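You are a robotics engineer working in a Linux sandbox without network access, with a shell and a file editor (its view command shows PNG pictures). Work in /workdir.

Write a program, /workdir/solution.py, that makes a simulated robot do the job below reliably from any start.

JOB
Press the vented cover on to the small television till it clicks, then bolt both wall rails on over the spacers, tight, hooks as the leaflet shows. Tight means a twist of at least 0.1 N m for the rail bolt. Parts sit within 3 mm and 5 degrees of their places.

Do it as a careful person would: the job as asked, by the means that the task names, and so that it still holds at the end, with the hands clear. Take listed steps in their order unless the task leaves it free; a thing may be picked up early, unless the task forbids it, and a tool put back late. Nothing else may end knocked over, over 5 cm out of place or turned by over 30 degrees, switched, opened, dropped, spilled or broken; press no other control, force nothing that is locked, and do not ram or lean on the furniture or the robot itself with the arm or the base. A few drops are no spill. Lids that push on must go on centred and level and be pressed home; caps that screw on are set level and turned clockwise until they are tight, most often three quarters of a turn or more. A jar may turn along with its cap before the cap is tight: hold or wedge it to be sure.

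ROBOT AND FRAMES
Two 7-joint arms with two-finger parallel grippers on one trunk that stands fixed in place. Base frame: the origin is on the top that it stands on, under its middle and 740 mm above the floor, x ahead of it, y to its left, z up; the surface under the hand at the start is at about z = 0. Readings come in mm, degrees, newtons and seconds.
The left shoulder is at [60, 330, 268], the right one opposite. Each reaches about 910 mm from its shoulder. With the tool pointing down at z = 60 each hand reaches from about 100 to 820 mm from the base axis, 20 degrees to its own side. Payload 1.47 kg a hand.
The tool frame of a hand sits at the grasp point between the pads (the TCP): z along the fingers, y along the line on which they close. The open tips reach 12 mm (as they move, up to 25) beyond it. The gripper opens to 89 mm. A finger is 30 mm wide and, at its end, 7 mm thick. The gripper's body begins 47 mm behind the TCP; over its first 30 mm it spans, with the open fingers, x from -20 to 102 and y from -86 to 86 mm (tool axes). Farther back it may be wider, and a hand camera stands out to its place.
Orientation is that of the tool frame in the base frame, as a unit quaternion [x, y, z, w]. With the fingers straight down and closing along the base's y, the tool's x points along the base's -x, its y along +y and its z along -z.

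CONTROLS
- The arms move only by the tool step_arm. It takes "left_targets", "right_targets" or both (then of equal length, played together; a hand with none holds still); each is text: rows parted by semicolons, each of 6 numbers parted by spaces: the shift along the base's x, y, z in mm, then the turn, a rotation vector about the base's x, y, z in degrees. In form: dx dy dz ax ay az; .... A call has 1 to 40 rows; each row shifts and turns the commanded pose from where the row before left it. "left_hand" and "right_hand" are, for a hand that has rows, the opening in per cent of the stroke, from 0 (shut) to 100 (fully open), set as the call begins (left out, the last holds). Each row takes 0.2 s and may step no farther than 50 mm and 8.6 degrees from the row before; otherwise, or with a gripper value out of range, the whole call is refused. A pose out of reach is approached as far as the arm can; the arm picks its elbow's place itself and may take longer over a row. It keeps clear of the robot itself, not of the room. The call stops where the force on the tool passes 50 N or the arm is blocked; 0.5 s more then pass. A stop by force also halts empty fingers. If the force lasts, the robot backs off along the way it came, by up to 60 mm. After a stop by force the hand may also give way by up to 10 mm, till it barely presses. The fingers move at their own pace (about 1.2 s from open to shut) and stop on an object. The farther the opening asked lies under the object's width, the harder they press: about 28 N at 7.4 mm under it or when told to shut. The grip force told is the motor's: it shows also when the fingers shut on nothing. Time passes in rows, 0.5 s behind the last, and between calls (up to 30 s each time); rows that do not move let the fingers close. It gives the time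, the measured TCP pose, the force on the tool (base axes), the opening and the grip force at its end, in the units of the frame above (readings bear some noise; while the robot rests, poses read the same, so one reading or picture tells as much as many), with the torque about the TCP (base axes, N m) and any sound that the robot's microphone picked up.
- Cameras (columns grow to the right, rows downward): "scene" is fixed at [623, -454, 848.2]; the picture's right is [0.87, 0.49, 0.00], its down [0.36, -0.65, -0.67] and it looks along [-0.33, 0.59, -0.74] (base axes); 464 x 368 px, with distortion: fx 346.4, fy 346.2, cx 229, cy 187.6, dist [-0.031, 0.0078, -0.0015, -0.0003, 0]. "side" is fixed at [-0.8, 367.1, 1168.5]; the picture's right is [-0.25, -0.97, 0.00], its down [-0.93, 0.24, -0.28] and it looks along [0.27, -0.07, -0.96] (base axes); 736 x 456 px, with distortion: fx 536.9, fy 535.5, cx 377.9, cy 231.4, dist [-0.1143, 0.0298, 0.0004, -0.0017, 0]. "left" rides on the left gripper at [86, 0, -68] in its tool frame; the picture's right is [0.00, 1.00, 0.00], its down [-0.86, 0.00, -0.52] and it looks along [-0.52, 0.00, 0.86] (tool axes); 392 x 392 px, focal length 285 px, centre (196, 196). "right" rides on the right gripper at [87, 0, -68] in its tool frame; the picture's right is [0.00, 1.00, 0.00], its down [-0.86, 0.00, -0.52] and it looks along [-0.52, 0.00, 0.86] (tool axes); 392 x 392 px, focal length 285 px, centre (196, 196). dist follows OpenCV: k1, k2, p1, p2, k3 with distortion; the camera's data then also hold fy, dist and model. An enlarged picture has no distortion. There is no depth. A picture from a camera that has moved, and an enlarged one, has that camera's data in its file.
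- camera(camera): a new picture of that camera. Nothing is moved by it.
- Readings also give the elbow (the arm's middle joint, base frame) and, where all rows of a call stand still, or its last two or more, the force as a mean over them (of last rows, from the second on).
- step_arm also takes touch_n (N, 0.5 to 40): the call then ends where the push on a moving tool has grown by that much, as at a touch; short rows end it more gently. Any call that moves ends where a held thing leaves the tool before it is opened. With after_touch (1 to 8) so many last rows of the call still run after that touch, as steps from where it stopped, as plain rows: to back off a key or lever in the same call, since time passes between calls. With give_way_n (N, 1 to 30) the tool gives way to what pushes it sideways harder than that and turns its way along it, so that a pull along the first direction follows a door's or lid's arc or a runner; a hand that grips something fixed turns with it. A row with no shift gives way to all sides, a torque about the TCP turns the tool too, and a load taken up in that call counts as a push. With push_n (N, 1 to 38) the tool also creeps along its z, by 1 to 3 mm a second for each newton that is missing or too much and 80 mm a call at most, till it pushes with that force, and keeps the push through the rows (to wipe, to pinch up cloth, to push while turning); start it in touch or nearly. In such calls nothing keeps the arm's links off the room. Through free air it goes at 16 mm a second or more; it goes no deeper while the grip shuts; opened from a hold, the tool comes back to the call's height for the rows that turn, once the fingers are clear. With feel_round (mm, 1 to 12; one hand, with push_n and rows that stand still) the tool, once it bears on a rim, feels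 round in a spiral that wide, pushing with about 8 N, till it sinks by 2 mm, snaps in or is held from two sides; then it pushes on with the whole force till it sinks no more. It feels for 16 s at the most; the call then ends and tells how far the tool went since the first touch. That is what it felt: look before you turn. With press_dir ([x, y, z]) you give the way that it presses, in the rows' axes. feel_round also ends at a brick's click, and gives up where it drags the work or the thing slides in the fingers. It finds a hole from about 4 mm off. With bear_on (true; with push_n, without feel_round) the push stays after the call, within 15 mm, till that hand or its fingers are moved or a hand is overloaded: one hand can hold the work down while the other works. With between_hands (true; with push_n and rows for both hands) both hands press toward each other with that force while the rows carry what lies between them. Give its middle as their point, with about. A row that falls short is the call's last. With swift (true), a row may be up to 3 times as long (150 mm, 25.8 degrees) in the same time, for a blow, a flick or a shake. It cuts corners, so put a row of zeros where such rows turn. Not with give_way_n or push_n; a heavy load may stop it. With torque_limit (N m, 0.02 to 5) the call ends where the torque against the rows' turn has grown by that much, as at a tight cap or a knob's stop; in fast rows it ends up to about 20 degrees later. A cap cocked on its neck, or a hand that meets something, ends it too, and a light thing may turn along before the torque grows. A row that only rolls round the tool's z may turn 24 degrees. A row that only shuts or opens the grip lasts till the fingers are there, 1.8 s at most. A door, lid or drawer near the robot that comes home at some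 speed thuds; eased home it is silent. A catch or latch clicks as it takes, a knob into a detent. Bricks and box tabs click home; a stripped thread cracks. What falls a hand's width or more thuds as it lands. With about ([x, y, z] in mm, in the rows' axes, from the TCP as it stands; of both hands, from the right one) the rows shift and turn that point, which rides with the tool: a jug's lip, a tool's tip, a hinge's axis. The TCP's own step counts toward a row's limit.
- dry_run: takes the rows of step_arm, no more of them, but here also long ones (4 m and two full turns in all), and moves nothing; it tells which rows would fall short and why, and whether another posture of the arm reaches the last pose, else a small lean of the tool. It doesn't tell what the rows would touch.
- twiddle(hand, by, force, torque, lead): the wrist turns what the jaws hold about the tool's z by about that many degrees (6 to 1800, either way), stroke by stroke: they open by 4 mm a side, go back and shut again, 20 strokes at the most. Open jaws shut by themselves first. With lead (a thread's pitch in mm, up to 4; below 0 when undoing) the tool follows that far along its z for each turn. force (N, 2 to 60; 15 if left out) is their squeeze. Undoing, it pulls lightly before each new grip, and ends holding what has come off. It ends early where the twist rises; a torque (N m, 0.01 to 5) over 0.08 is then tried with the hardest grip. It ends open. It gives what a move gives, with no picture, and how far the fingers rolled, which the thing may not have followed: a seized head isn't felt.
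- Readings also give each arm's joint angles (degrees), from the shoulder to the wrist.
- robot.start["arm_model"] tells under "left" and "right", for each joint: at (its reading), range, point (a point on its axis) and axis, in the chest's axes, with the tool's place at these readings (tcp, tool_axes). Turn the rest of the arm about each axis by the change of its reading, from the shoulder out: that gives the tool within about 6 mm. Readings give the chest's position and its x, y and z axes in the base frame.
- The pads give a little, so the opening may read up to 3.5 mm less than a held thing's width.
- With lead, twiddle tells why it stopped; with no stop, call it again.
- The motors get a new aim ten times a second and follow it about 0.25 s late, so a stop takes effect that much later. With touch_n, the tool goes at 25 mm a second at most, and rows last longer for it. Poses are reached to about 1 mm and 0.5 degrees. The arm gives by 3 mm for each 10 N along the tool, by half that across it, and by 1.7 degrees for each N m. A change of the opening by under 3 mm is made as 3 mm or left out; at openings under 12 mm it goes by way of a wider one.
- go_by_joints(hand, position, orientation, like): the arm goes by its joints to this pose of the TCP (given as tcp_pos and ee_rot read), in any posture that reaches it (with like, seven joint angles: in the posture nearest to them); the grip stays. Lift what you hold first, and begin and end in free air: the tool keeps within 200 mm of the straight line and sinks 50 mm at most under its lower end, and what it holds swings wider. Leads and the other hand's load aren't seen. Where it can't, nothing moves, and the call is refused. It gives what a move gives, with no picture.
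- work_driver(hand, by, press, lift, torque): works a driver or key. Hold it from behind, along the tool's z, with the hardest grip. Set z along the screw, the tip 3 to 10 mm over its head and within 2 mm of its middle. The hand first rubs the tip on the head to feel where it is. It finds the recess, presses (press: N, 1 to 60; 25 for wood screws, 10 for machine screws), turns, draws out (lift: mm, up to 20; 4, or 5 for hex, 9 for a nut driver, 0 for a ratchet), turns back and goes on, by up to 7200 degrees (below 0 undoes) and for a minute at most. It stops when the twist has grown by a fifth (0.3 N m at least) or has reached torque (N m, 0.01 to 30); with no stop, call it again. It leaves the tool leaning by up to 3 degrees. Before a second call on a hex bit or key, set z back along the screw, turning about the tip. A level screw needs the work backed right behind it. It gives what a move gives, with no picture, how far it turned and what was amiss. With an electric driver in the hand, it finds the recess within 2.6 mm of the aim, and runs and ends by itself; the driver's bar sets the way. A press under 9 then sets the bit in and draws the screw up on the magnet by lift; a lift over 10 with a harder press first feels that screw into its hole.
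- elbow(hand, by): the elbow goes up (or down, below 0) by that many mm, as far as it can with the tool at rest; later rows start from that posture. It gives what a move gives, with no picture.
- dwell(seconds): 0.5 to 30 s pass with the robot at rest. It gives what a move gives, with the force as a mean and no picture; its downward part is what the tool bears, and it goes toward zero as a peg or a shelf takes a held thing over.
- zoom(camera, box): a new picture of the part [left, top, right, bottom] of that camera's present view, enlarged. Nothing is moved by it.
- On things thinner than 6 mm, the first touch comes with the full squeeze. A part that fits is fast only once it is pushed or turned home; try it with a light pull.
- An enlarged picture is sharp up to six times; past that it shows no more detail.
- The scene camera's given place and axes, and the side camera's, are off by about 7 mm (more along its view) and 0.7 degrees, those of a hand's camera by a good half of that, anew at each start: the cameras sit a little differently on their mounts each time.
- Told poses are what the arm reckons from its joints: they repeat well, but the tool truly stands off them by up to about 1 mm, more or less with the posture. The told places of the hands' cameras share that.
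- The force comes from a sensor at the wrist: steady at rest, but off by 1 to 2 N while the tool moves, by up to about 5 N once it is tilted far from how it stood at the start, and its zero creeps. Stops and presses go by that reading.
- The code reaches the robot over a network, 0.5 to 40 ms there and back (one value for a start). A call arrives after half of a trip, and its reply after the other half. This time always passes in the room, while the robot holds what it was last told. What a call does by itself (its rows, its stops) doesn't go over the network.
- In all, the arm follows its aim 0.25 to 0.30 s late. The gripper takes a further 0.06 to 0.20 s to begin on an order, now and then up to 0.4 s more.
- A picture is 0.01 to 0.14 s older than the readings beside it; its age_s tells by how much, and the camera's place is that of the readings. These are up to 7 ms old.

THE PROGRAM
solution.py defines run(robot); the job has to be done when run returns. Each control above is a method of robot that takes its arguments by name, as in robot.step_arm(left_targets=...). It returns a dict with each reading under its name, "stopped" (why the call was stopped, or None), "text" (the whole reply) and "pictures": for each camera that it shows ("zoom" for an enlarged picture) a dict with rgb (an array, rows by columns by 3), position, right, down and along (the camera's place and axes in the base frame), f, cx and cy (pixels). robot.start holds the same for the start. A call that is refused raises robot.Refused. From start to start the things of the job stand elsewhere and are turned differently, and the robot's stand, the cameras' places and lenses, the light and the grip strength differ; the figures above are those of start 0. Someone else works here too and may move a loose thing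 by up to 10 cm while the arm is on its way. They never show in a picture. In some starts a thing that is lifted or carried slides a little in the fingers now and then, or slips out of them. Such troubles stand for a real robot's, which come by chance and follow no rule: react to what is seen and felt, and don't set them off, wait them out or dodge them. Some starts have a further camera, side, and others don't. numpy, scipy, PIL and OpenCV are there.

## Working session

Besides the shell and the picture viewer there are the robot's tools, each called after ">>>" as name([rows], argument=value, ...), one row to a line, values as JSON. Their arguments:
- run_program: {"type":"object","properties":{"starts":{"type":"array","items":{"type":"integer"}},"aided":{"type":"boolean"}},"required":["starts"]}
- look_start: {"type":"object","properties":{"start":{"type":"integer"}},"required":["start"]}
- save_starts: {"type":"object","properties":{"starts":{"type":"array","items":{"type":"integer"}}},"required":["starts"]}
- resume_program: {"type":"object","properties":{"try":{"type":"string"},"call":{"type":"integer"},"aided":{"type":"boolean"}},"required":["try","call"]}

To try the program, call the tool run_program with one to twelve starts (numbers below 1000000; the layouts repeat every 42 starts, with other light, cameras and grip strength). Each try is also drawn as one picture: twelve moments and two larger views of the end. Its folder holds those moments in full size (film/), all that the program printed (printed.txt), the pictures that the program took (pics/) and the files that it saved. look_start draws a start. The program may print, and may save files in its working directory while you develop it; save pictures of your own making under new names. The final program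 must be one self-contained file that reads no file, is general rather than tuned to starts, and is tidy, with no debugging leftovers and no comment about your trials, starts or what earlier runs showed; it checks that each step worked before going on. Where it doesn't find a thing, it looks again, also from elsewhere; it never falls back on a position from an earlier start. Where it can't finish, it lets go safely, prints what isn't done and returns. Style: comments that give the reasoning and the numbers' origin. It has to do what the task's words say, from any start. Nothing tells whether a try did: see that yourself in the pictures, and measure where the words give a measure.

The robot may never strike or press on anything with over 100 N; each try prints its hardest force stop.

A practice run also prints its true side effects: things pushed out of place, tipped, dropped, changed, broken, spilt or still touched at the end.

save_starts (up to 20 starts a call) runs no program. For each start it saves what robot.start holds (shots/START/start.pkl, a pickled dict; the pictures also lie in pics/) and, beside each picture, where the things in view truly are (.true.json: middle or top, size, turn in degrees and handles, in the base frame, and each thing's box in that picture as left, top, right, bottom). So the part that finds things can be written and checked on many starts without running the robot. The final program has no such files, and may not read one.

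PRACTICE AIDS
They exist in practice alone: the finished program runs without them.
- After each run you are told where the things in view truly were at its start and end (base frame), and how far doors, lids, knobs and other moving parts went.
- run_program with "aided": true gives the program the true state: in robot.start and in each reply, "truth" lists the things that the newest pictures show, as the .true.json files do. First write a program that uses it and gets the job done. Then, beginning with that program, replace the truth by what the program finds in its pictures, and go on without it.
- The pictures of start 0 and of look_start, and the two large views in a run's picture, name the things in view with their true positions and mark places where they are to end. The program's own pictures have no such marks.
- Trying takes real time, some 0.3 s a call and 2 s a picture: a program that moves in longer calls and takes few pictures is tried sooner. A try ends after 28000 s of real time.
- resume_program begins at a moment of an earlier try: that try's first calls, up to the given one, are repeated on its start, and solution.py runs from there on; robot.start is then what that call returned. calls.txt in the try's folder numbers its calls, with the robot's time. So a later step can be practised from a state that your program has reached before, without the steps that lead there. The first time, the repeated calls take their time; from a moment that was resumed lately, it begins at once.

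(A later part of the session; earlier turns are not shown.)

```bash
cd /workdir && cat src/p0_head.py src/p1_geom.py src/p2_arm.py
```

```text
"""Fit the vented cover, four spacers, two wall rails and four bolts to a small television.

The order is the leaflet's: cover (pressed till it snaps), spacers, rails with their hooks toward
the top of the set, bolts, and last the electric driver, which then goes back into its block.

All is found with the two hand cameras, which are first calibrated on the television's four brass
bosses. Each part is measured before it is gripped, again in the fingers, and again where it ends.

Units are mm, degrees and newtons. Sizes of parts and furniture were measured in camera pictures;
those of the hand and its limits come from the robot's description.
"""
from contextlib import suppress
from dataclasses import dataclass, field, replace

import cv2
import numpy as np
from scipy import ndimage
from scipy.optimize import least_squares
from scipy.sparse.csgraph import dijkstra
from scipy.spatial.transform import Rotation


class Trouble(Exception):
    """A step did not work; the caller may try it another way."""


# ------------------------------------------------------------------------------------ geometry

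UP = np.array([0.0, 0.0, 1.0])


def norm(v):
    return np.linalg.norm(v, axis=-1)


def wrap(degrees, period=360.0):
    return (degrees + period / 2) % period - period / 2


def bearing(v):
    return np.degrees(np.arctan2(v[..., 1], v[..., 0]))


def spin(axis, degrees):
    """Rotation matrices about a unit axis, one for each angle."""
    k = np.cross(np.eye(3), axis)
    a = np.radians(np.asarray(degrees, float))[..., None, None]
    return np.eye(3) + np.sin(a) * k + (1 - np.cos(a)) * (k @ k)


def down(yaw, pitch=0.0):
    """Tool axes with the fingers down and the camera looking toward `yaw`.

    The fingers always close level. A positive pitch raises the camera over them.
    """
    return spin(UP, yaw) @ spin([0, 1, 0], pitch) @ np.diag([-1.0, 1.0, -1.0])


def grid(*axes):
    """All combinations of the given values, one column for each axis."""
    return [a.ravel() for a in np.meshgrid(*axes, indexing="ij")]


@dataclass
class Pose:
    p: np.ndarray
    R: np.ndarray = field(default_factory=lambda: np.eye(3))

    def __post_init__(self):
        self.p = np.array(self.p, float)

    def __call__(self, points):
        return np.asarray(points, float) @ self.R.T + self.p

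    def __mul__(self, other):
        return Pose(self(other.p), self.R @ other.R)

    def inverse(self):
        return Pose(-self.p @ self.R, self.R.T)

    def shifted(self, by):
        return Pose(self.p + by, self.R)

    @property
    def yaw(self):
        return float(bearing(self.R[:, 0]))

    @property
    def tilt(self):
        return float(np.degrees(np.arccos(np.clip(self.R[2, 2], -1, 1))))


def nudge(v):
    """A pose from a shift and a rotation vector in degrees."""
    return Pose(v[:3], Rotation.from_rotvec(np.transpose(v[3:6]), degrees=True).as_matrix())


def level(x, y, z=0.0, yaw=0.0):
    return Pose([x, y, z], spin(UP, yaw))


def match(points, places):
    """The level pose that takes points as near as can be to their places."""
    a, b = points @ [1, 1j, 0], places @ [1, 1j, 0]
    turn = np.angle(np.vdot(a - a.mean(), b - b.mean()))
    shift = b.mean() - a.mean() * np.exp(1j * turn)
    return level(shift.real, shift.imag, 0, np.degrees(turn))


def turn_between(start, end):
    """The rotation vector, in degrees, that takes one set of axes to another."""
    return Rotation.from_matrix(end @ start.T).as_rotvec(degrees=True)


# ---------------------------------------------------------------------------- arm and hand model

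STROKE = 88.8
CAMERA_PLACE = np.array([86.7, 0.0, -68.2])
CAMERA_AXES = np.array([[0, 1, 0], [-0.856, 0, -0.517], [-0.517, 0, 0.856]]).T
WRIST_REACH = 645.0     # shoulder to wrist is 649 with the elbow straight, where control is poor
JOINT_MARGIN = 4.0


def finger_reach(opening):
    """How far the tips stand beyond the TCP: 12 open, 25 shut, as they swing on 55 mm links."""
    return np.sqrt(55.0**2 - (35.5 - (STROKE - opening) / 2) ** 2) - 30.0


def hand_balls(opening):
    """The hand as balls (x, y, z, radius) in the tool frame; the first 32 are the fingers."""
    tip, half = finger_reach(opening), opening / 2
    balls = [(x, s * (half + 3.5), tip - back, 3.5)
             for s in (-1, 1) for back in (3.5, 10) for x in np.linspace(-11.5, 11.5, 5)]
    balls += [(x, s * (half + 6), tip - back, 6.5)
              for s in (-1, 1) for back in (19, 31) for x in (-9, 0, 9)]
    for s in (-1, 1):
        balls += [(0, s * (half + 10), tip - 48, 16), (0, s * (half + 22), -48, 20),
                  (0, s * 18, -85, 40), (0, s * 18, -120, 40)]
    balls += [(-25, 0, -105, 28), (*CAMERA_PLACE, 24), (58, 0, -100, 20),
              (0, 0, -170, 50), (0, 0, -215, 55)]
    return np.array(balls)


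class Chain:
    """Kinematics of one arm, for many postures at once."""

    def __init__(self, start, side):
        model = start["arm_model"][side]
        chest = Pose(start["chest position"], np.array(start["chest axes"]).T)
        self.zero = np.array(model["at"])
        self.low, self.high = np.array(model["range"]).T
        self.low[1] = -75.0     # leaning back farther folds the hand on to the shoulder
        self.points = chest(model["point"])
        self.axes = np.array(model["axis"]) @ chest.R.T
        self.axes /= norm(self.axes)[:, None]
        self.tool = chest * Pose(model["tcp"], np.array(model["tool_axes"]).T)
        self.shoulder = self.points[1]

    def forward(self, q):
        """Tool places and axes, and each joint's point and axis."""
        q = np.atleast_2d(q)
        R, t = np.tile(np.eye(3), (len(q), 1, 1)), np.zeros((len(q), 3))
        points, axes = [], []
        for i in range(7):
            points.append(R @ self.points[i] + t)
            axes.append(R @ self.axes[i])
            R = R @ spin(self.axes[i], q[:, i] - self.zero[i])
            t = points[i] - R @ self.points[i]
        return R @ self.tool.p + t, R @ self.tool.R, np.stack(points, 1), np.stack(axes, 1)

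    def pose(self, q):
        p, R, _, _ = self.forward(q)
        return Pose(p[0], R[0])

    def solve(self, p, R, q, rounds=25):
        """Damped least squares from q, the way the arm's own controller moves; (q, reached)."""
        q = np.array(np.atleast_2d(q))
        low, high = self.low + JOINT_MARGIN, self.high - JOINT_MARGIN
        free = np.ones_like(q)
        for _ in range(rounds):
            tcp, axes, points, joints = self.forward(q)
            # 200 mm for a radian weighs a turn like the shift that it gives the wrist.
            miss = np.c_[p - tcp, 100 * np.cross(axes, R, axis=-2).sum(-1)]
            if norm(miss).max() < 0.05:
                break
            J = np.concatenate([np.cross(joints, tcp[:, None] - points), 200 * joints], -1)
            push = np.linalg.solve((J * free[..., None]).mT @ J + 60 * np.eye(6), miss[..., None])
            wish = np.degrees(J @ push)[..., 0]
            step = wish * free
            q = np.clip(q + step * (20 / np.maximum(20, abs(step).max(1)))[:, None], low, high)
            free = np.where((q <= low) & (wish < 0) | (q >= high) & (wish > 0), 0.0, 1.0)
        facing = (axes * R).sum((-1, -2)) > 2.9
        return q, (norm(miss) < 0.5) & facing & (norm(points[:, 4] - self.shoulder) < WRIST_REACH)

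    def postures(self, p, R, swivel=0.0):
        """Solve from a plain elbow-up posture that faces each target, the elbow swung aside."""
        q = np.tile([0.0, -10.0, swivel, 120.0, 0.0, 70.0, 0.0], (len(p), 1))
        wrist = p - 150 * R[..., 2]
        ahead = self.forward(q[0])[0][0] - self.shoulder
        q[:, 0] = wrap(bearing(wrist - self.shoulder) - bearing(ahead)) * self.axes[0, 2]
        _, axes, _, joints = self.forward(q)
        roll = np.arctan2((np.cross(axes[..., 1], R[..., 1]) * joints[:, 6]).sum(-1),
                          (axes[..., 1] * R[..., 1]).sum(-1))
        q[:, 6] = np.degrees(roll)
        return self.solve(p, R, q)

    def strain(self, q):
        """A cost that grows near the joints' ends, with a twisted arm and at full stretch."""
        room = np.minimum(q - self.low, self.high - q)
        stretch = norm(self.forward(q)[2][:, 4] - self.shoulder)
        return ((np.maximum(0, 18 - room) ** 2).sum(-1) / 100 + abs(q[:, [2, 4]]).sum(-1) / 80
                + np.maximum(0, stretch - WRIST_REACH + 30) / 15)

    def balls(self, q, hand):
        """Centres and radii of the balls that stand for the hand and, last six, the links."""
        tcp, axes, points, _ = self.forward(q)
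        shoulder, elbow, wrist = points[:, 1], points[:, 3], points[:, 4]
        links = [(2 * shoulder + elbow) / 3, (shoulder + 2 * elbow) / 3, elbow,
                 (2 * elbow + wrist) / 3, (elbow + 2 * wrist) / 3, wrist]
        centres = np.concatenate([hand[:, :3] @ axes.mT + tcp[:, None], np.stack(links, 1)], 1)
        return centres, np.r_[hand[:, 3], 80, 80, 115, 75, 70, 90]


def prism(centre, yaw, half_x, half_y, top, rounding=0.0):
    """An obstacle that stands on the table: a box, or with `rounding` a cylinder."""
    return [centre[0], centre[1], yaw, half_x, half_y, rounding, top]


def prism_gaps(points, prisms):
    """The distance from each point to the nearest prism, negative inside."""
    x, y, yaw, half_x, half_y, rounding, top = np.array(prisms, np.float32).T
    px, py, pz = np.moveaxis(points.astype(np.float32), -1, 0)[..., None]
    c, s = np.cos(np.radians(yaw)), np.sin(np.radians(yaw))
    u = abs((px - x) * c + (py - y) * s) - half_x
    v = abs((py - y) * c - (px - x) * s) - half_y
    aside = np.hypot(np.maximum(u, 0), np.maximum(v, 0)) + np.minimum(np.maximum(u, v), 0) - rounding
    above = pz - top
    outside = np.hypot(np.maximum(aside, 0), np.maximum(above, 0))
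    return (outside + np.minimum(np.maximum(aside, above), 0)).min(-1)


def ball_gaps(points, balls):
    return (norm(points[..., None, :] - balls[:, :3]) - balls[:, 3]).min(-1)


# ----------------------------------------------------------------------------------- the things

# Each kind as solids (x, y, half length, half width, rounding, bottom, top) in its own frame, whose
# origin is the middle of its underside. x runs from the cover's label to its vents, along a rail
# to its hook and along the blocks. The driver's origin is its tip.
SHAPES = {
    "cover": [(0, 0, 80, 85, 0, 0, 23), (5, 0, 35, 18, 0, 23, 39)],
    "spacer": [(0, 0, 0, 0, 8, 0, 14)],
    "rail": [(0, 0, 100, 16.9, 0, 0, 2), (0, -16, 99.9, 1, 0, 0.1, 12), (0, 16, 99.9, 1, 0, 0.1, 12),
             (90, 0, 10, 15, 0, 24, 26), (99, 0, 0.9, 14.9, 0, 1, 25)],
    "bolt": [(0, 0, 0, 0, 3, 0, 22), (0, 0, 0, 0, 5.5, 22, 26)],
    "driver": [(0, 0, 21, 21, 0, 90, 220), (0, 0, 8, 34, 0, 95, 110), (0, 0, 0, 0, 4, 0, 90)],
    "tool block": [(0, 0, 53, 35, 0, 0, 70)],
    "bolt block": [(0, 0, 68, 15, 0, 0, 18)],
}
BOSS_TOP = 55.0
BOSSES = np.array([[-50, -50, 0], [50, -50, 0], [-50, 50, 0], [50, 50, 0]], float)
DRIVER_TOP = 226.0      # as it stands in its block, its tip 6 mm over the bench
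TRANSIT_GAP = 20.0
STILL = np.zeros(6)


@dataclass(eq=False)
class Thing:
    kind: str
    pose: Pose
    shape: list = None
    fitted: bool = False
    certain: bool = False                           # told by a close-up, which outranks wide views
    failed: list = field(default_factory=list)      # (arm, tool axes) of grasps that did not work

    def __post_init__(self):
        self.shape = self.shape or SHAPES[self.kind]

    @property
    def toppled(self):
        return self.pose.tilt > 20

    def solids(self, count=24):
        """The corners of each of its convex solids, in its own frame."""
        a = (np.arange(count) + 0.5) * 2 * np.pi / count
        round_ = np.c_[np.cos(a), np.sin(a)]
        return [np.unique([(*p, z) for p in np.sign(round_) * (length, width) + rounding * round_ + (x, y)
                           for z in (bottom, top)], axis=0)
                for x, y, length, width, rounding, bottom, top in self.shape]

    def points(self):
        """Its corners and the points half way between them, close enough to test for a collision."""
        return np.concatenate([np.unique((s[:, None] + s).reshape(-1, 3) / 2, axis=0) for s in self.solids(4)])

    def middle(self):
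        return self.pose([0, 0, max(solid[-1] for solid in self.shape) / 2])

    def prisms(self):
        if self.toppled:
            corners = self.pose(np.concatenate(self.solids()))
            return [prism(self.middle(), 0, 0, 0, corners[:, 2].max(), norm((corners - self.middle())[:, :2]).max())]
        return [prism(self.pose([x, y, 0]), self.pose.yaw, length, width, self.pose.p[2] + top, rounding)
                for x, y, length, width, rounding, _, top in self.shape]


class Room:
    """What the arms have to keep clear of."""

    def __init__(self):
        self.tv = None      # on the table under the middle of the bosses, x toward the set's top
        self.things = []
        self.surveyed = False
        # The mast between the arms leans back from a clamp at the origin and carries a camera.
        self.mast = np.array([(-0.25 * (z - 120), 0, z, 25) for z in range(120, 760, 40)]
                             + [(-150, 0, 800, 110)])

    def furniture(self):
        prisms = [prism((0, 0), 0, 0, 0, 50, 57), prism((0, 0), 0, 0, 0, 130, 40)]     # the clamp
        if self.tv is None:     # the driver or the leaflet could be anywhere ahead
            return prisms + [prism((600, 0), 0, 200, 900, 270)]
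        # (x, y, half depth, half width, top) from the set: its mat, itself, its bay, the leaflet
        # leaning back in four steps, the wall behind the bench and the shelf to its left.
        boxes = [(10, 0, 150, 240, 10), (7, 0, 136, 217, 36), (0, 0, 85, 90, BOSS_TOP)]
        boxes += [(210 + 48 * i, 0, 26, 215, 67 * (i + 1)) for i in range(4)]
        boxes += [(500, 0, 100, 2000, 2000), (-400, 940, 410, 250, 2000)]
        return prisms + [prism(self.tv([x, y, 0]), self.tv.yaw, a, b, top) for x, y, a, b, top in boxes]

    def on_bench(self, points, margin=0.0):
        """Which of these points are over the bench top, which is 1210 mm wide, the set midway."""
        x, y, _ = np.moveaxis(self.tv.inverse()(points), -1, 0)
        return (abs(y) < 605 - margin) & (x < 360 - margin) & (points[..., 0] > -40 + margin)

    def prisms(self, ignore=()):
        prisms = self.furniture() + [p for t in self.things if t not in ignore for p in t.prisms()]
        if self.tv and not self.surveyed:   # the driver could stand anywhere beside the set
            prisms += [prism(self.tv([200, side * 450, 0]), self.tv.yaw, 160, 180, 230) for side in (-1, 1)]
        return prisms


# ------------------------------------------------------------------------------------- the arms

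class Link:
    """Passes calls to the robot and keeps its newest readings."""

    def __init__(self, robot):
        self.robot = robot
        self.readings = dict(robot.start)

    def __call__(self, control, **arguments):
        try:
            reply = getattr(self.robot, control)(**arguments)
        except self.robot.Refused as refusal:
            raise Trouble(f"{control} was refused: {refusal}") from refusal
        self.readings.update(reply)
        return reply


class Arm:
    def __init__(self, link, side, room):
        self.link, self.side, self.room = link, side, room
        self.chain = Chain(link.robot.start, side)
        self.base = self.chain.shoulder * [1, 1, 0]
        self.other = None
        self.aim = self.pose            # the commanded pose, from which rows count
        self.camera_error = np.zeros(6)
        self.held = None                # the thing in the fingers
        self.grip = None                # and its pose in the tool frame
        self.width = None               # the opening with which it was taken
        self.home = None                # and where it was taken from
        self.parked = False

    def read(self, name):
        return np.array(self.link.readings[f"{self.side}_{name}"], float)

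    @property
    def pose(self):
        return Pose(self.read("tcp_pos"), Rotation.from_quat(self.read("ee_rot")).as_matrix())

    @property
    def q(self):
        return self.read("joint angles")

    @property
    def opening(self):
        return float(self.read("opening"))

    @property
    def load(self):
        """Where the held thing is."""
        return self.pose * self.grip

    # Clearance and routes

    def column(self):
        return [prism(self.base, 0, 0, 0, 14, 64), prism(self.base, 0, 0, 0, 230, 47)]

    def body(self):
        """The whole arm as balls, where it is now."""
        centres, radii = self.chain.balls(self.q, hand_balls(self.opening)[32:])
        return np.c_[centres[0], radii + 25]

    def gaps(self, q, opening=None, ignore=(), snug=False, with_other=True):
        """For each posture the least gap between arm, hand or load and anything else.

        With `snug` the hand is at work: its load may touch, and the fingers' gaps count sixfold.
        """
        hand = hand_balls(self.opening if opening is None else opening)
        if self.held and not snug:
            corners = self.grip(self.held.points())
            hand = np.r_[hand, np.c_[corners, np.zeros(len(corners))]]
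        centres, radii = self.chain.balls(q, hand)
        prisms = self.room.prisms([self.held, *ignore]) + self.other.column()
        gap = prism_gaps(centres, prisms)
        # The robot refuses ways that come near the other shoulder and the arm folded over it.
        far = np.r_[self.room.mast, [(*(self.other.chain.shoulder + z * UP), 170) for z in (0, 120, 240)]]
        far = np.r_[far, self.other.body()] if with_other else far
        gap[:, 32:] = np.minimum(gap[:, 32:], ball_gaps(centres[:, 32:], far))
        gap[:, 32:] = np.minimum(gap[:, 32:], centres[:, 32:, 2])
        own = np.minimum(prism_gaps(centres[:, :-6], self.column()),
                         norm(centres[:, :-6] - self.chain.shoulder) - 85)
        own[:, 32:] -= 14       # the robot keeps its camera some 20 mm off its own body
        # Its fingers it keeps 78 mm off the column's axis, which begins 55 mm over the bench.
        axis = self.base + np.clip(centres[:, :32, 2:], 55, 268) * UP
        own[:, :32] = np.minimum(own[:, :32], norm(centres[:, :32] - axis) - 78)
        gap[:, :-6] = np.minimum(gap[:, :-6], own)
        gap -= radii
        gap[:, :32] *= 6 if snug else 1
        return gap.min(1)

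    def postures(self, p, R, swivels=(0, -50, 50), least_gap=6.0, **clearance):
        """The best posture for each pose and its cost, which is infinite where there is none."""
        best, costs = np.zeros((len(p), 7)), np.full(len(p), np.inf)
        for swivel in swivels:
            todo = np.flatnonzero(costs > 1.0)
            if not len(todo):
                break
            q, reached = self.chain.postures(p[todo], R[todo], swivel)
            todo, q = todo[reached], q[reached]
            if len(todo):
                gap = self.gaps(q, with_other=False, **clearance)
                cost = np.where(gap > least_gap, self.chain.strain(q) + np.maximum(0, 30 - gap) / 10, np.inf)
                better = cost < costs[todo]
                best[todo[better]], costs[todo[better]] = q[better], cost[better]
        return best, costs

    def is_free(self, start, end, need):
        steps = int(abs(end - start).max() / 2.5) + 2
        return self.gaps(np.linspace(start, end, steps)).min() >= need

    def route(self, goal):
        """Postures that lead to `goal`, by way of raised ones where the straight way is not free."""
        ends = np.array([self.q, goal])
        needs = np.minimum(TRANSIT_GAP, self.gaps(ends) - 2)
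        if self.is_free(*ends, needs.min()):
            return [goal]
        tcp, axes, _, _ = self.chain.forward(ends)
        end, rise, pull = grid([0, 1], [50, 120, 220], [0, 0.3, -0.4])
        raised = tcp[end] + rise[:, None] * UP + pull[:, None] * (self.base - tcp[end]) * [1, 1, 0]
        near, near_ok = self.chain.solve(raised, axes[end], ends[end])
        share, j2, j4 = grid(np.linspace(0, 1, 4), [-45, -20, 5], [100, 125, 145])
        between = ends[0] + share[:, None] * (ends[1] - ends[0])
        between[:, 1:6] = np.c_[j2, 0 * j2, j4, 0 * j2, 180 - j4 - j2]   # fingers down
        nodes = np.r_[near[near_ok], between]
        nodes = np.r_[ends, nodes[self.gaps(nodes) > TRANSIT_GAP]]
        needs = np.r_[needs, np.full(len(nodes) - 2, TRANSIT_GAP)]
        lengths = norm((nodes[:, None] - nodes) * [1, 1.5, 1, 1, 0.6, 0.6, 0.2]) + 20
        lengths[0, 1] = lengths[1, 0] = np.inf
        free = set()
        for _ in range(300):
            distance, before = dijkstra(lengths, indices=1, return_predecessors=True)
            if np.isinf(distance[0]):
                break
            path = [0]
            while path[-1] != 1:
                path.append(before[path[-1]])
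            for a, b in zip(path, path[1:]):
                if (a, b) not in free and not self.is_free(nodes[a], nodes[b], min(needs[[a, b]])):
                    lengths[a, b] = lengths[b, a] = np.inf
                    break
                free.add((a, b))
            else:
                return list(nodes[path[1:]])
        raise Trouble(f"the {self.side} arm has no free way")

    # Moves

    def travel(self, goal):
        """Go to a posture through free air, in pieces short enough to stay on the checked line."""
        self.parked = False
        for waypoint in self.route(goal):
            pieces = int(abs(waypoint - self.q)[:6].max() / 60) + 1
            for q in np.linspace(self.q, waypoint, pieces + 1)[1:]:
                pose = self.chain.pose(q)
                reply = self.link("go_by_joints", hand=self.side, position=pose.p.tolist(), like=q.tolist(),
                                  orientation=Rotation.from_matrix(pose.R).as_quat().tolist())
                self.aim = self.pose if reply["stopped"] else pose
                if reply["stopped"]:
                    raise Trouble(f"the {self.side} arm was stopped: {reply['stopped']}")

    def targets(self, rows):
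        return {f"{self.side}_targets": ";".join(" ".join(f"{v:.3f}" for v in row) for row in rows)}

    def step(self, rows, opening=None, **options):
        """Play rows of step_arm and keep track of the commanded pose."""
        self.parked = False
        if opening is not None:
            options[f"{self.side}_hand"] = float(np.clip(100 * opening / STROKE, 0, 100))
        reply = self.link("step_arm", **self.targets(rows), **options)
        total = np.sum(rows, 0)
        self.aim = Pose(self.aim.p + total[:3], nudge(total).R @ self.aim.R)
        if reply["stopped"] or "push_n" in options or "out of reach" in reply["text"]:
            self.aim = self.pose
        return reply

    def rows_to(self, target, stride):
        whole = np.r_[target.p - self.aim.p, turn_between(self.aim.R, target.R)]
        count = int(min(38, max(norm(whole[:3]) / stride, norm(whole[3:]) / 8) + 1))
        return [whole / count] * count

    def can_move(self, target):
        return "would fall short" not in self.link("dry_run", **self.targets(self.rows_to(target, 15)))["text"]

    def move(self, target, stride=35.0, **options):
        """Go straight to a pose, by `stride` mm a row at most, and come to rest there."""
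        return self.step(self.rows_to(target, stride) + [STILL], **options)

    def settle(self, target, within=0.4):
        """Go to a pose and trim what friction in the joints leaves, which is up to 0.7 mm."""
        self.move(target)
        for gain in (0.8, 0.6, 0.4, 0.4):
            miss = target.p - self.pose.p
            if norm(miss[:2]) < within and abs(miss[2]) < 1.5:
                return
            self.move(self.aim.shifted(gain * miss))
        if norm(target.p - self.pose.p) > 2:
            raise Trouble(f"the {self.side} hand does not get to its place")

    def rise(self, height, **options):
        return self.move(self.aim.shifted(height * UP), **options)

    def press(self, force, **options):
        return self.step([STILL] * 4, push_n=force, press_dir=[0, 0, -1], **options)

    def set_opening(self, opening):
        return self.step([STILL], opening)

    def park(self):
        """Fold the arm up high, turned as far from the middle of the bench as the shelf allows."""
        if self.parked:
            return
        turns = np.array([75.0, 50, 25, 0]) * np.sign(self.base[1])
        if self.room.tv is None and self.side == "left":
            turns = turns[-1:]      # the shelf's place is not known yet
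        q, costs = self.postures(self.base + spin(UP, turns) @ [250, 0, 450], down(turns + 180), [0])
        self.travel(q[np.argmin(costs - abs(turns) / 100)])
        self.parked = True

    # Pictures

    def camera(self, tool=None):
        """The camera's pose (x right, y down, z along its view) for a tool pose."""
        return (tool or self.pose) * Pose(CAMERA_PLACE, CAMERA_AXES) * nudge(self.camera_error)

    def picture(self, box):
        data = self.link("zoom", camera=self.side, box=[int(v) for v in box])["pictures"]["zoom"]
        # The picture's axes are told to more digits than the tool's quaternion.
        u, _, vt = np.linalg.svd(np.array([data["right"], data["down"], data["along"]]).T @ CAMERA_AXES.T)
        tool = Pose(self.read("tcp_pos"), u @ vt)
        centre = np.array([data["cx"], data["cy"]]) - 0.5       # told for pixel corners
        return Shot(data["rgb"].astype(np.float32), data["f"], centre, tool, self.camera(tool), self.opening)

    def look(self, target, width):
        """An enlarged picture of about `width` mm round a point."""
        x, y, depth = self.camera().inverse()(target)
        half = int(np.clip(FOCAL * width / depth / 2, 33, PICTURE / 2))     # sharp up to six times
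        corner = np.clip(np.round(FOCAL * np.array([x, y]) / depth + PICTURE / 2 - half), 0, PICTURE - 2 * half)
        return self.picture([*corner, *(corner + 2 * half)])

    def panorama(self):
        """The whole view at twice the resolution, put together from its quarters."""
        if not self.held and self.opening < 80:
            self.set_opening(STROKE)
        half = PICTURE // 2
        shots = [self.picture([x, y, x + half, y + half]) for y in (0, half) for x in (0, half)]
        # Each quarter has an exposure of its own, so match them along their seams.
        a, b, c, d = (shot.rgb for shot in shots)
        upper = np.hstack([a, b * a[:, -2:].sum() / b[:, :2].sum()])
        lower = np.hstack([c, d * c[:, -2:].sum() / d[:, :2].sum()])
        return replace(shots[0], rgb=np.vstack([upper, lower * upper[-2:].sum() / lower[:2].sum()]))


def viewpoints(target, distance, yaw, pitch):
    """Tool places and axes from which the camera looks at a point."""
    R = down(yaw, pitch)
    return target - R @ CAMERA_PLACE - (R @ CAMERA_AXES[:, 2]) * np.asarray(distance)[..., None], R
```

```bash
cd /workdir && cat src/p3_vis.py src/p4_bench.py
```

```text
# --------------------------------------------------------------------------------------- vision

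PICTURE = 392
FOCAL = 284.6


@dataclass
class Shot:
    rgb: np.ndarray
    f: float
    centre: np.ndarray
    tool: Pose
    camera: Pose
    opening: float

    def project(self, points):
        v = (points - self.camera.p) @ self.camera.R
        return self.f * v[..., :2] / np.maximum(v[..., 2:], 1e-3) + self.centre

    def on_plane(self, pixels, z):
        """Where the rays through these pixels meet the level plane at height z."""
        flat = (np.asarray(pixels, float) - self.centre) / self.f
        rays = np.concatenate([flat, np.ones_like(flat[..., :1])], -1) @ self.camera.R.T
        return self.camera.p + rays * ((z - self.camera.p[2]) / np.minimum(rays[..., 2:], -1e-3))

    def pixel_size(self, points):
        return norm(points - self.camera.p) / self.f

    def shows(self, points, border=3):
        pixels = self.project(points)
        return ((pixels > border) & (pixels < len(self.rgb) - 1 - border)).all(-1)

    def is_behind_finger(self, point):
        fingers, ray = hand_balls(self.opening)[:40], point - self.camera.p
        return (norm(np.cross(self.tool(fingers[:, :3]) - self.camera.p, ray / norm(ray))) < fingers[:, 3] + 4).any()

    def sample(self, pixels, image=None):
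        """The picture's values at these pixels, NaN outside it."""
        image = self.rgb if image is None else image
        return cv2.remap(image, np.clip(pixels, -9, 9999).astype(np.float32), None, cv2.INTER_LINEAR,
                         borderValue=(np.nan,) * 3)

    def showing(self, image):
        """The same view with a one-channel image in place of its colours."""
        return replace(self, rgb=np.dstack([image] * 3).astype(np.float32))

    def plan(self, frame, half, cell, image=None):
        """The level plane of `frame` as seen from straight above, and each cell's place."""
        steps = np.arange(-half, half + cell / 2, cell)
        places = frame(np.stack(np.meshgrid(steps, steps, [0.0], indexing="ij"), -1)[:, :, 0])
        return self.sample(self.project(places), image), places


# An outline is an array of edge points: place, tangent and polarity. Tangents run anticlockwise
# round a patch that is lighter (+1) or darker (-1) than its surroundings, or just different (0).

def circle(radius, centre, polarity, count=40, arc=(0, 360)):
    a = np.radians(np.linspace(*arc, count, endpoint=False))
    c, s = np.cos(a), np.sin(a)
    return np.c_[radius * np.c_[c, s, 0 * a] + centre, -s, c, 0 * a, np.full(count, polarity)]


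def line(start, end, polarity, count=12):
    along = np.subtract(end, start) / norm(np.subtract(end, start))
    return np.c_[np.linspace(start, end, count), np.tile([*along, polarity], (count, 1))]


def oblong(x, half_x, half_y, z, polarity, spacing=3.0):
    """The sides of a rectangle on the x axis, without its corners, which may be rounded."""
    corners = np.array([(x + i * half_x, j * half_y, z) for i, j in ((1, -1), (1, 1), (-1, 1), (-1, -1))])
    return np.concatenate([line(0.8 * a + 0.2 * b, 0.2 * a + 0.8 * b, polarity, int(0.6 * norm(b - a) / spacing) + 2)
                           for a, b in zip(corners, np.roll(corners, -1, 0))])


def moved(outline, pose):
    return np.c_[pose(outline[:, :3]), outline[:, 3:6] @ pose.R.T, outline[:, 6]]


def pierced(outline, eye, depth):
    """The rim of a hole as seen from `eye`: where its wall shows, the lower edge bounds the view."""
    inward = np.cross(UP, outline[:, 3:6])
    outline = outline.copy()
    outline[:, 2] -= depth * (((eye - outline[:, :3]) * inward).sum(-1) > 0)
    return outline


def normals_in(shot, points, tangents):
    """Pixels of outline points and the outward normals there."""
    pixels = shot.project(points)
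    along = shot.project(points + 0.1 * tangents) - pixels
    return pixels, along[..., ::-1] * [-1, 1] / (norm(along)[..., None] + 1e-9)


def contrast(shot, image, pixels, across, polarity):
    """The step in an image from outside to inside, zero where the picture ends."""
    step = shot.sample(pixels - across, image) - shot.sample(pixels + across, image)
    return np.nan_to_num(np.where(polarity == 0, norm(step) / 1.7, polarity * step.mean(-1)))


def search(shot, outline, start, spans, grain):
    """Try all shifts and turns within `spans`, `grain` mm apart; gives the one with the clearest edges."""
    steps = grain * np.repeat([1, np.degrees(1 / norm(outline[:, :3]).max())], 3)
    moves = np.column_stack(grid(*(np.linspace(-span, span, 2 * int(np.ceil(span / step)) + 1)
                                   for span, step in zip(spans, steps))))
    band = max(1.5, 0.8 * grain / shot.pixel_size(start.p))
    image = np.log(cv2.GaussianBlur(shot.rgb, (0, 0), band / 2) + 10)
    scores = []
    for some in np.array_split(moves, len(moves) // 3000 + 1):
        R = (start.R @ nudge(some.T).R).mT
        pixels, normals = normals_in(shot, outline[:, :3] @ R + start(some[:, None, :3]), outline[:, 3:6] @ R)
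        # Many faint edges count for more than a few glaring ones.
        scores.append(np.tanh(contrast(shot, image, pixels, band * normals, outline[:, 6]) / 0.2).mean(1))
    return moves[np.argmax(np.concatenate(scores) - 0.03 * norm(moves / np.maximum(spans, 1e-9)))]


def find_edges(shot, image, outline, reach):
    """Look `reach` mm to both sides of each outline point for the clearest edge.

    Gives the pixels found, the normals there, and which points found an edge.
    """
    pixels, normals = normals_in(shot, outline[:, :3], outline[:, 3:6])
    offsets = np.maximum(reach / shot.pixel_size(outline[:, :3]), 2.5)[:, None] * np.linspace(-1, 1, 41)
    line_up = pixels[:, None] + offsets[..., None] * normals[:, None]
    step = contrast(shot, image, line_up, 1.5 * normals[:, None], outline[:, 6:])
    best = (step * (1 - 0.5 * np.linspace(-1, 1, 41) ** 2))[:, 1:-1].argmax(1) + 1
    rows = np.arange(len(best))
    before, peak, after = (step[rows, best + k] for k in (-1, 0, 1))
    between = np.clip(0.5 * (after - before) / np.maximum(2 * peak - before - after, 1e-6), -1, 1)
    found = pixels + (offsets[rows, best] + between * (offsets[:, 1] - offsets[:, 0]))[:, None] * normals
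    return found, normals, peak > 2 + 0.04 * shot.sample(found[None], image)[0].mean(-1)    # over the grain


def fit(shot, outline, start, spans, grain):
    """Move an outline on to a picture's edges; gives its pose and the share of points that agree.

    `spans` tells how far each of the shifts and turns in the outline's own frame may be off.
    One more unknown takes up the blur, which makes light patches grow.
    """
    image = cv2.GaussianBlur(shot.rgb, (0, 0), 1.0)
    size = shot.pixel_size(start(outline[:, :3]))
    scales = np.r_[spans, 0.15]
    free = scales > 0

    def unpack(x):
        full = np.zeros(7)
        full[free] = x * scales[free]
        return start * nudge(full), full[6]

    def misses(x):
        pose, growth = unpack(x)
        across = ((shot.project(pose(outline[:, :3])) - pixels) * normals).sum(-1)
        return across * size + growth * outline[:, 6]

    x = np.r_[search(shot, outline, start, spans, grain), 0][free] / scales[free]
    for reach in grain * np.array([1.5, 0.9, 0.6]):
        pixels, normals, clear = find_edges(shot, image, moved(outline, unpack(x)[0]), reach)
        scale = max(reach / 4, size.mean())
        x = least_squares(lambda x: np.r_[misses(x)[clear] / scale, x], x, loss="cauchy", max_nfev=12).x
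    pose = unpack(x)[0]
    agree = clear & (abs(misses(x)) < np.maximum(0.35 * grain, 1.2 * size))
    return pose, float(agree.sum() / max(shot.shows(pose(outline[:, :3])).sum(), len(outline) / 2))


def radii(half, cell):
    steps = np.arange(-half, half + cell / 2, cell)
    return np.hypot(steps[:, None], steps)


def mean_over(image, mask):
    return cv2.filter2D(image, -1, mask.astype(np.float32) / mask.sum(), borderType=cv2.BORDER_REPLICATE)


def ring_scores(shot, frame, half, inner, outer, cell=0.7):
    """For each place round `frame`: how much lighter a ring is there than its middle and its rim.

    A mere hole has no `outer` radius, and a light spot no `inner` one.
    """
    view, places = shot.plan(frame, half, cell)
    light = np.log(np.nan_to_num(view @ [1, 1, -1], nan=60.0).clip(0) + 10)    # brass counts as light
    edge = outer or inner + 3
    r = radii(cell * np.ceil((edge + 3) / cell), cell)
    ring = mean_over(light, (r > inner + 0.5) & (r < edge - 0.5))
    scores = [ring - mean_over(light, r < inner - 0.5)] if inner else []
    if outer:       # each quarter of the rim has to be darker, as it is not along a mere edge
        rim, offsets = (r > outer + 0.5) & (r < outer + 3), np.indices(r.shape) - len(r) // 2
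        quarters = [mean_over(light, rim & (sign * o > abs(other))) for o, other in (offsets, offsets[::-1]) for sign in (-1, 1)]
        scores.append(2 * ring - np.max(quarters, 0) - np.mean(quarters, 0))
    return np.min(scores, 0), places


def find_ring(shot, place, inner, outer, reach):
    """The exact middle of such a ring within `reach` of a place, or None."""
    scores, places = ring_scores(shot, Pose(place), reach + 12, inner, outer, 0.35)
    scores[norm(places - place) > reach] = -1
    start = Pose(places.reshape(-1, 3)[scores.argmax()])
    # The light spot is a bolt's head, and its 1 mm chamfer may be lit or dark.
    outlines = [circle(inner, 0, -1)] if inner else [circle(outer - 1, 0, 1), circle(outer, -UP, 1)]
    pose, agreement = max((fit(shot, outline, start, [1.5, 1.5, 0, 0, 0, 0], 0.5) for outline in outlines),
                          key=lambda result: result[1])
    note("  ring", round(agreement, 2), round(scores.max(), 2))
    return pose.p if agreement > 0.45 and scores.max() > 0.1 else None


def find_slot(shot, start):
    """The middles of a rail's slot and of the faint bore of the spacer under it, or None."""
    rim = pierced(oblong(0, 6, 3.5, 2, 1, 0.6), start.inverse()(shot.camera.p), 2)
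    slot, slot_agrees = fit(shot, rim, start, [6, 4, 0, 0, 0, 0], 0.6)
    # The slot is hardly wider than the bore, of which only the two ends are sure to show.
    ends = np.r_[circle(3.2, 0, -1, 14, (-50, 57)), circle(3.2, 0, -1, 14, (130, 237))]
    bore, bore_agrees = fit(shot, ends, slot, [3.6, 1.6, 0, 0, 0, 0], 0.4)
    note("  slot", round(slot_agrees, 2), round(bore_agrees, 2), ((slot.p - bore.p) @ start.R)[:2].round(1))
    return (slot.p, bore.p) if slot_agrees > 0.55 and bore_agrees > 0.4 else None


def find_square(maps, places, yaws):
    """The best four scores, one from each map, that lie as the bosses do; gives their frame and mean."""
    cell = norm(places[1, 0] - places[0, 0])
    ahead = bearing(places[1, 0] - places[0, 0])
    maps = [ndimage.maximum_filter(np.clip(scores, 0, 0.6), 3) + 0.05 * scores for scores in maps]
    best = (-np.inf, None)
    for yaw in yaws:
        offsets = np.round(BOSSES @ spin(UP, yaw).T / cell).astype(int)[:, :2]
        total = sum(ndimage.shift(scores, -offset, order=0) for scores, offset in zip(maps, offsets)) / 4
        at = np.unravel_index(total.argmax(), total.shape)
        if total[at] > best[0]:
            best = (total[at], level(*places[at], ahead + yaw))
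    return best[1], best[0]


def find_board(shot):
    """The middle of the green circuit board in the set's open bay, or None."""
    view, places = shot.plan(level(350, 0, 45), 420, 3)
    red, green, blue = np.moveaxis(np.nan_to_num(view), -1, 0)
    share = ndimage.uniform_filter(((green > 1.2 * red + 3) & (green > blue)).astype(float), 27)
    if share.max() < 0.25:      # it is 62 by 125 mm and fills over half of this 81 mm window
        return None
    patches = ndimage.label(share > 0.6 * share.max())[0]
    return places[patches == patches.flat[share.argmax()]].mean(0)


BOSS = np.r_[circle(8.25, 0, 1), circle(2.6, 0, -1, 20)]


def calibrate(sightings, tv):
    """Fit the camera's mounting error and the bosses' place to (shot, boss, pixel) sightings."""
    def misses(x):
        bosses = (tv * level(x[6], x[7], BOSS_TOP + x[8], x[9]))(BOSSES)
        errors = []
        for shot, boss, pixel in sightings:
            shot.camera = shot.tool * Pose(CAMERA_PLACE, CAMERA_AXES) * nudge(x)
            errors.append((shot.project(bosses[boss]) - pixel) * shot.pixel_size(bosses[boss]))
        # The mount is said to be off by about 4 mm, most along the view, and by 0.4 degrees.
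        return np.r_[np.ravel(errors), 0.2 * x[:6] / [3, 3, 6, 0.4, 0.4, 0.4], 0.2 * x[8] / 0.3]

    result = least_squares(misses, np.zeros(10), loss="soft_l1", f_scale=0.3)
    x = result.x
    return x[:6], tv * level(x[6], x[7], 0, x[9]), float(np.sqrt(np.mean(result.fun**2)))


# ----------------------------------------------------------------------- finding loose things

def hulls(shot, thing):
    """The outline of each solid of a thing as this camera sees it: (own corners, pixels)."""
    for solid in thing.solids():
        pixels = shot.project(thing.pose(solid)).astype(np.float32)
        order = cv2.convexHull(pixels, clockwise=True, returnPoints=False)[:, 0]
        yield solid[order], pixels[order]


def stencil(shot, thing):
    mask = np.zeros(shot.rgb.shape[:2], np.uint8)
    for _, pixels in hulls(shot, thing):
        cv2.fillConvexPoly(mask, np.round(np.clip(pixels, -2000, 3000) * 8).astype(np.int32), 1, shift=3)
    return mask > 0


def silhouette(shot, thing, spacing):
    """The outline of a thing against the bench, as a light patch."""
    parts = list(hulls(shot, thing))
    edges = []
    for corners, own in parts:
        for start, end in zip(corners, np.roll(corners, -1, 0)):
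            inset = (end - start) / (2 * (count := int(norm(end - start) / spacing) + 1))
            for edge in line(start + inset, end - inset * 0.99, 1, count):
                pixel = shot.project(thing.pose(edge[:3])).tolist()
                if all(other is own or cv2.pointPolygonTest(other, pixel, False) < 0 for _, other in parts):
                    edges.append(edge)
    return np.array(edges)


def rail_slots(polarity, z):
    return np.concatenate([oblong(x, half, 3.5, z, polarity, half / 4) for x, half in ((-50, 6), (0, 20), (50, 6))])


def centroid(mask):
    return np.argwhere(mask).mean(0)[::-1]


def overlap(mask, other):
    return (mask & other).sum() / (mask | other).sum()


def lying(kind, yaw):
    """The pose of a toppled spacer or bolt at the origin, its top end toward `yaw`."""
    tilt, height = {"spacer": (90.0, 8.0), "bolt": (83.5, 3.0)}[kind]   # a bolt rests on head and tip
    return level(0, 0, height, yaw) * nudge([0, 0, 0, 0, tilt, 0])


class BenchView:
    """A picture of the bench, in which parts are told from the wood by their colour.

    Wood has log(red / blue) of about 0.6, in shadow too; black, white and steel parts lie some
    0.4 under that whatever the camera's colour cast. `strange` is 0 on wood and 1 on such parts.
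    """

    def __init__(self, shot, room):
        self.shot, self.room = shot, room
        self.logs = np.log(cv2.GaussianBlur(shot.rgb, (0, 0), 1.0) + 6)
        warmth = self.logs[..., 0] - self.logs[..., 2]
        self.ground = shot.on_plane(np.moveaxis(np.indices(warmth.shape)[::-1], 0, -1), 0)
        bench = room.on_bench(self.ground)
        usual = np.clip(np.percentile(warmth[bench], 85), 0.4, 0.9) if bench.any() else 0.6
        wood = (bench & (abs(warmth - usual) < 0.25)).astype(np.float32)
        # The varnish pales where a lamp is mirrored in it, so compare with the wood close by.
        window = (len(warmth) // 5,) * 2
        nearby = (cv2.blur(warmth * wood, window) + 0.02 * (usual - 0.05)) / (cv2.blur(wood, window) + 0.02)
        self.strange = np.clip((nearby - warmth) / 0.38, 0, 1).astype(np.float32)
        yellow = 2 * self.logs[..., 1] - self.logs[..., 0] - self.logs[..., 2]
        self.yellow = (yellow - np.median(yellow[wood > 0] if wood.any() else 0)) * (self.strange < 0.5)

    def is_gone(self, thing):
        """True where bare wood shows in the place of a thing."""
        if thing.kind not in ("cover", "spacer", "rail", "bolt", "other") or not self.shot.shows(thing.middle(), 12):
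            return False
        mask = stencil(self.shot, thing)
        return mask.any() and self.strange[mask].mean() < 0.25

    def refine(self, thing, reach):
        """Fit a thing's outline, leaving it on the bench; gives the pose and how well it agrees."""
        small = thing.kind in ("spacer", "bolt")
        shot = self.shot.showing(100 + 60 * self.strange)
        frame = level(*thing.middle()[:2])
        own = frame.inverse() * thing.pose
        outline = silhouette(shot, thing, 1.5 if small else 5)
        if thing.kind == "rail":    # wood shows through the slots
            outline = np.r_[outline, rail_slots(-1, 1.5)]
        turn = 12 if thing.toppled else 0 if small else 5
        pose, agreement = fit(shot, moved(outline, own), frame, [reach, reach, 0, 0, 0, turn], 1.2 if small else 3)
        return pose * own, agreement

    def rectangles(self, image, length, width, least, turns):
        """Places where a rectangle is higher in `image` than a band round it, the best first."""
        cell = 3.0
        middle = self.shot.on_plane([len(image) / 2] * 2, 12)
        half = cell * int(min(520, 0.9 * norm(middle - self.shot.camera.p)) / cell)
        view, places = self.shot.plan(level(*middle), half, cell, image.astype(np.float32))
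        known = np.isfinite(view)
        steps = np.arange(-42, 43) * cell
        best, best_yaw = np.zeros(view.shape), np.zeros(view.shape)
        for yaw in np.arange(0, turns, 3):
            c, s = np.cos(np.radians(yaw)), np.sin(np.radians(yaw))
            out = np.maximum(abs(steps[:, None] * c + steps * s) - length / 2, abs(steps * c - steps[:, None] * s) - width / 2)
            score = (mean_over(np.where(known, view, 0), out < -2)
                     - mean_over(np.where(known, view, 0.5 * least), (out > 3) & (out < 12)))
            best_yaw[score > best], best = yaw, np.maximum(best, score)
        best *= self.room.on_bench(places) & (prism_gaps(places, self.room.furniture()) > 0)
        while best.max() > least:
            at = np.unravel_index(best.argmax(), best.shape)
            yield level(*places[at][:2], 0, best_yaw[at])
            u, v, _ = np.moveaxis(level(*places[at], best_yaw[at]).inverse()(places), -1, 0)
            best[(abs(u) < length) & (abs(v) < width)] = 0

    def lightness(self, pose, x, z, half):
        """The mean log brightness of a small level patch of a thing; NaN where it is out of sight.

        Wood counts as black, so that the bench beyond a part is not taken for a label or a hook.
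        """
        view, _ = self.shot.plan(pose * level(x, 0, z), half, 1.0, self.logs * (self.strange[..., None] > 0.35))
        return np.nan if self.shot.is_behind_finger(pose([x, 0, z])) else view.mean()

    def covers(self):
        """The cover; of its four possible turns the right one has the pale label at x = -58."""
        for pose in self.rectangles(self.strange, 165, 165, 0.55, 90):
            turns = [pose * level(0, 0, 0, yaw) for yaw in (0, 90, 180, 270)]
            labels = np.array([self.lightness(turn, -56, 23, 8) for turn in turns])
            if np.isfinite(labels).all() and labels.max() > np.sort(labels)[-2] + 0.15:
                pose, agreement = self.refine(Thing("cover", turns[labels.argmax()]), 14)
                if agreement > 0.55:
                    yield Thing("cover", pose)

    def rails(self):
        """The rails; the end with the steel hook is the lighter one."""
        for pose in self.rectangles(self.strange, 200, 36, 0.55, 180):
            fits = [self.refine(Thing("rail", pose * level(0, 0, 0, yaw)), 21) for yaw in (0, 180)]
            hooks = np.array([self.lightness(turn, 90, 26, 5) for turn, _ in fits])
            pose, agreement = fits[hooks.argmax()]
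            if abs(hooks[0] - hooks[1]) > 0.2 and agreement > 0.7:
                yield Thing("rail", pose)

    def bolt_blocks(self):
        """The bolts' wooden block: yellower than the bench, with four dark holes 34 mm apart."""
        for pose in self.rectangles(self.yellow, 134, 30, 0.03, 180):
            light, _ = self.shot.plan(pose * level(0, 0, 18), 70, 1.0, self.logs[..., 0])
            r = radii(7, 1.0)
            pits = np.nan_to_num(ndimage.minimum_filter(light, footprint=(r > 5.5) & (r < 7)) - light)
            if sum(pits[i:i + 17, 64:77].max() > 0.25 for i in (11, 45, 79, 113)) >= 3:
                yield Thing("bolt block", pose)

    def drivers(self):
        """The electric driver, by the white cross on its blue top, and the block it stands in."""
        blue = (self.logs[..., 2] - self.logs[..., 0] > 0.55) & (self.logs[..., 2] - self.logs[..., 1] > 0.33)
        marks, _ = ndimage.label(ndimage.binary_fill_holes(blue) & ~blue)
        for mark in np.flatnonzero(np.bincount(marks.ravel())[1:] > 20) + 1:
            points = self.shot.on_plane(np.argwhere(marks == mark)[:, ::-1], DRIVER_TOP)
            middle = points.mean(0)
            arms = (points - middle) @ [1, 1j, 0]
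            fourfold = (arms**4).sum() / (abs(arms) ** 4).sum()
            round_it = self.shot.sample(self.shot.project(middle + circle(14, 0, 0)[None, :, :3]), blue.astype(np.float32))
            if 4 < abs(arms).max() < 11 and abs(fourfold) > 0.3 and round_it.mean() > 0.9:
                # The block's long side faces the one who works here.
                yaw = wrap(np.degrees(np.angle(fourfold)) / 4, 90) + 90
                yield Thing("driver", level(*middle[:2], DRIVER_TOP - 220, yaw))

    def patches(self, strange):
        """The patches of a mask that lie on the open bench: (mask, middle, area in square mm)."""
        labels, _ = ndimage.label(strange)
        rim = np.r_[labels[0], labels[-1], labels[:, 0], labels[:, -1]]
        for label in np.setdiff1d(np.flatnonzero(np.bincount(labels.ravel()) > 25), np.r_[0, rim]):
            mask = ndimage.binary_fill_holes(labels == label)
            middle = self.shot.on_plane(centroid(mask), 12)
            if self.room.on_bench(middle, 5) and prism_gaps(middle, self.room.furniture()) > 0:
                yield mask, middle, mask.sum() * self.shot.pixel_size(middle) ** 2

    def bore(self, thing):
        """From -1 to 1: how clearly a spacer's dark bore shows where it should; 0 if seen edge-on."""
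        eye = thing.pose.inverse()(self.shot.camera.p) - 7 * UP
        if thing.kind != "spacer" or abs(eye[2]) < 0.3 * norm(eye):
            return 0.0
        rings = thing.pose([circle(radius, 14 * UP * (eye[2] > 0), 0)[:, :3] for radius in (1.5, 5.6)])
        hole, face = self.shot.sample(self.shot.project(rings), self.logs[..., 1]).mean(1)
        return np.clip(np.nan_to_num((face - hole) / 0.1 - 1), -1, 1)

    def identify(self, mask, hidden=np.False_):
        """The spacer or bolt, standing or lying, whose silhouette covers a patch best, and how well."""
        guesses = [Thing(kind, level(0, 0)) for kind in ("spacer", "bolt")]
        guesses += [Thing("spacer", lying("spacer", yaw)) for yaw in range(0, 180, 10)]
        guesses += [Thing("bolt", lying("bolt", yaw)) for yaw in range(0, 360, 10)]
        aim, scores = centroid(mask), []
        for guess in guesses:
            z = guess.middle()[2]
            guess.pose = guess.pose.shifted(self.shot.on_plane(aim, z) - guess.middle())
            guess.pose = guess.pose.shifted(self.shot.on_plane(aim, z) - self.shot.on_plane(centroid(stencil(self.shot, guess)), z))
            # Things stand until they are upset, and a spacer's outline is much alike either way.
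            scores.append(overlap(stencil(self.shot, guess) & ~hidden, mask)
                          + 0.03 * (not guess.toppled) + 0.05 * self.bore(guess))
        return guesses[np.argmax(scores)], max(scores)

    def huddled(self):
        """Spacers and bolts that touch something large, which is what a 40 mm disc fits into."""
        strange, size = self.strange > 0.5, self.shot.pixel_size(self.ground)
        core = ndimage.distance_transform_edt(strange) * size > 20
        large = core.any() & (ndimage.distance_transform_edt(~core) * size < 20.5)
        for thing in self.room.things:
            if thing.kind in ("rail", "cover"):
                large |= ndimage.binary_dilation(stencil(self.shot, thing), iterations=2)
        beside = ndimage.binary_dilation(large, iterations=3)
        for mask, middle, area in self.patches(ndimage.binary_opening(strange & ~large, iterations=2)):
            if 60 < area < 520 and beside[mask].any() and not self.shot.is_behind_finger(middle):
                thing, _ = self.identify(mask, large)
                thing.pose, agreement = self.refine(thing, 4)
                # The corner of a box passes one of these two tests at most.
                if agreement > 0.62 and overlap(stencil(self.shot, thing) & ~large, mask) > 0.8:
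                    yield thing

    def things(self):
        """All that is recognised here; what else lies clear of the rest is an obstacle."""
        found = [*self.covers(), *self.rails(), *self.bolt_blocks(), *self.drivers()]
        taken = np.zeros(self.strange.shape, bool)
        for thing in found + [t for t in self.room.things if t.kind in ("driver", "tool block")]:
            taken |= stencil(self.shot, thing)
        for mask, middle, area in self.patches(self.strange > 0.5):
            if taken[mask].mean() > 0.2 or area < 60:
                continue
            thing, score = self.identify(mask) if area < 520 else (None, 0)
            if score < 0.72:
                points = self.shot.on_plane(np.argwhere(mask)[:, ::-1], 12)[:, :2]
                (x, y), (length, width), yaw = cv2.minAreaRect(points.astype(np.float32))
                if max(length, width) > 260 or min(length, width) > 60:
                    continue
                thing = Thing("other", level(x, y, 0, yaw), [(0, 0, length / 2, width / 2, 0, 0, 32)])
            found.append(thing)
        return found + [thing for thing in self.huddled() if not taken[stencil(self.shot, thing)].all()]
```

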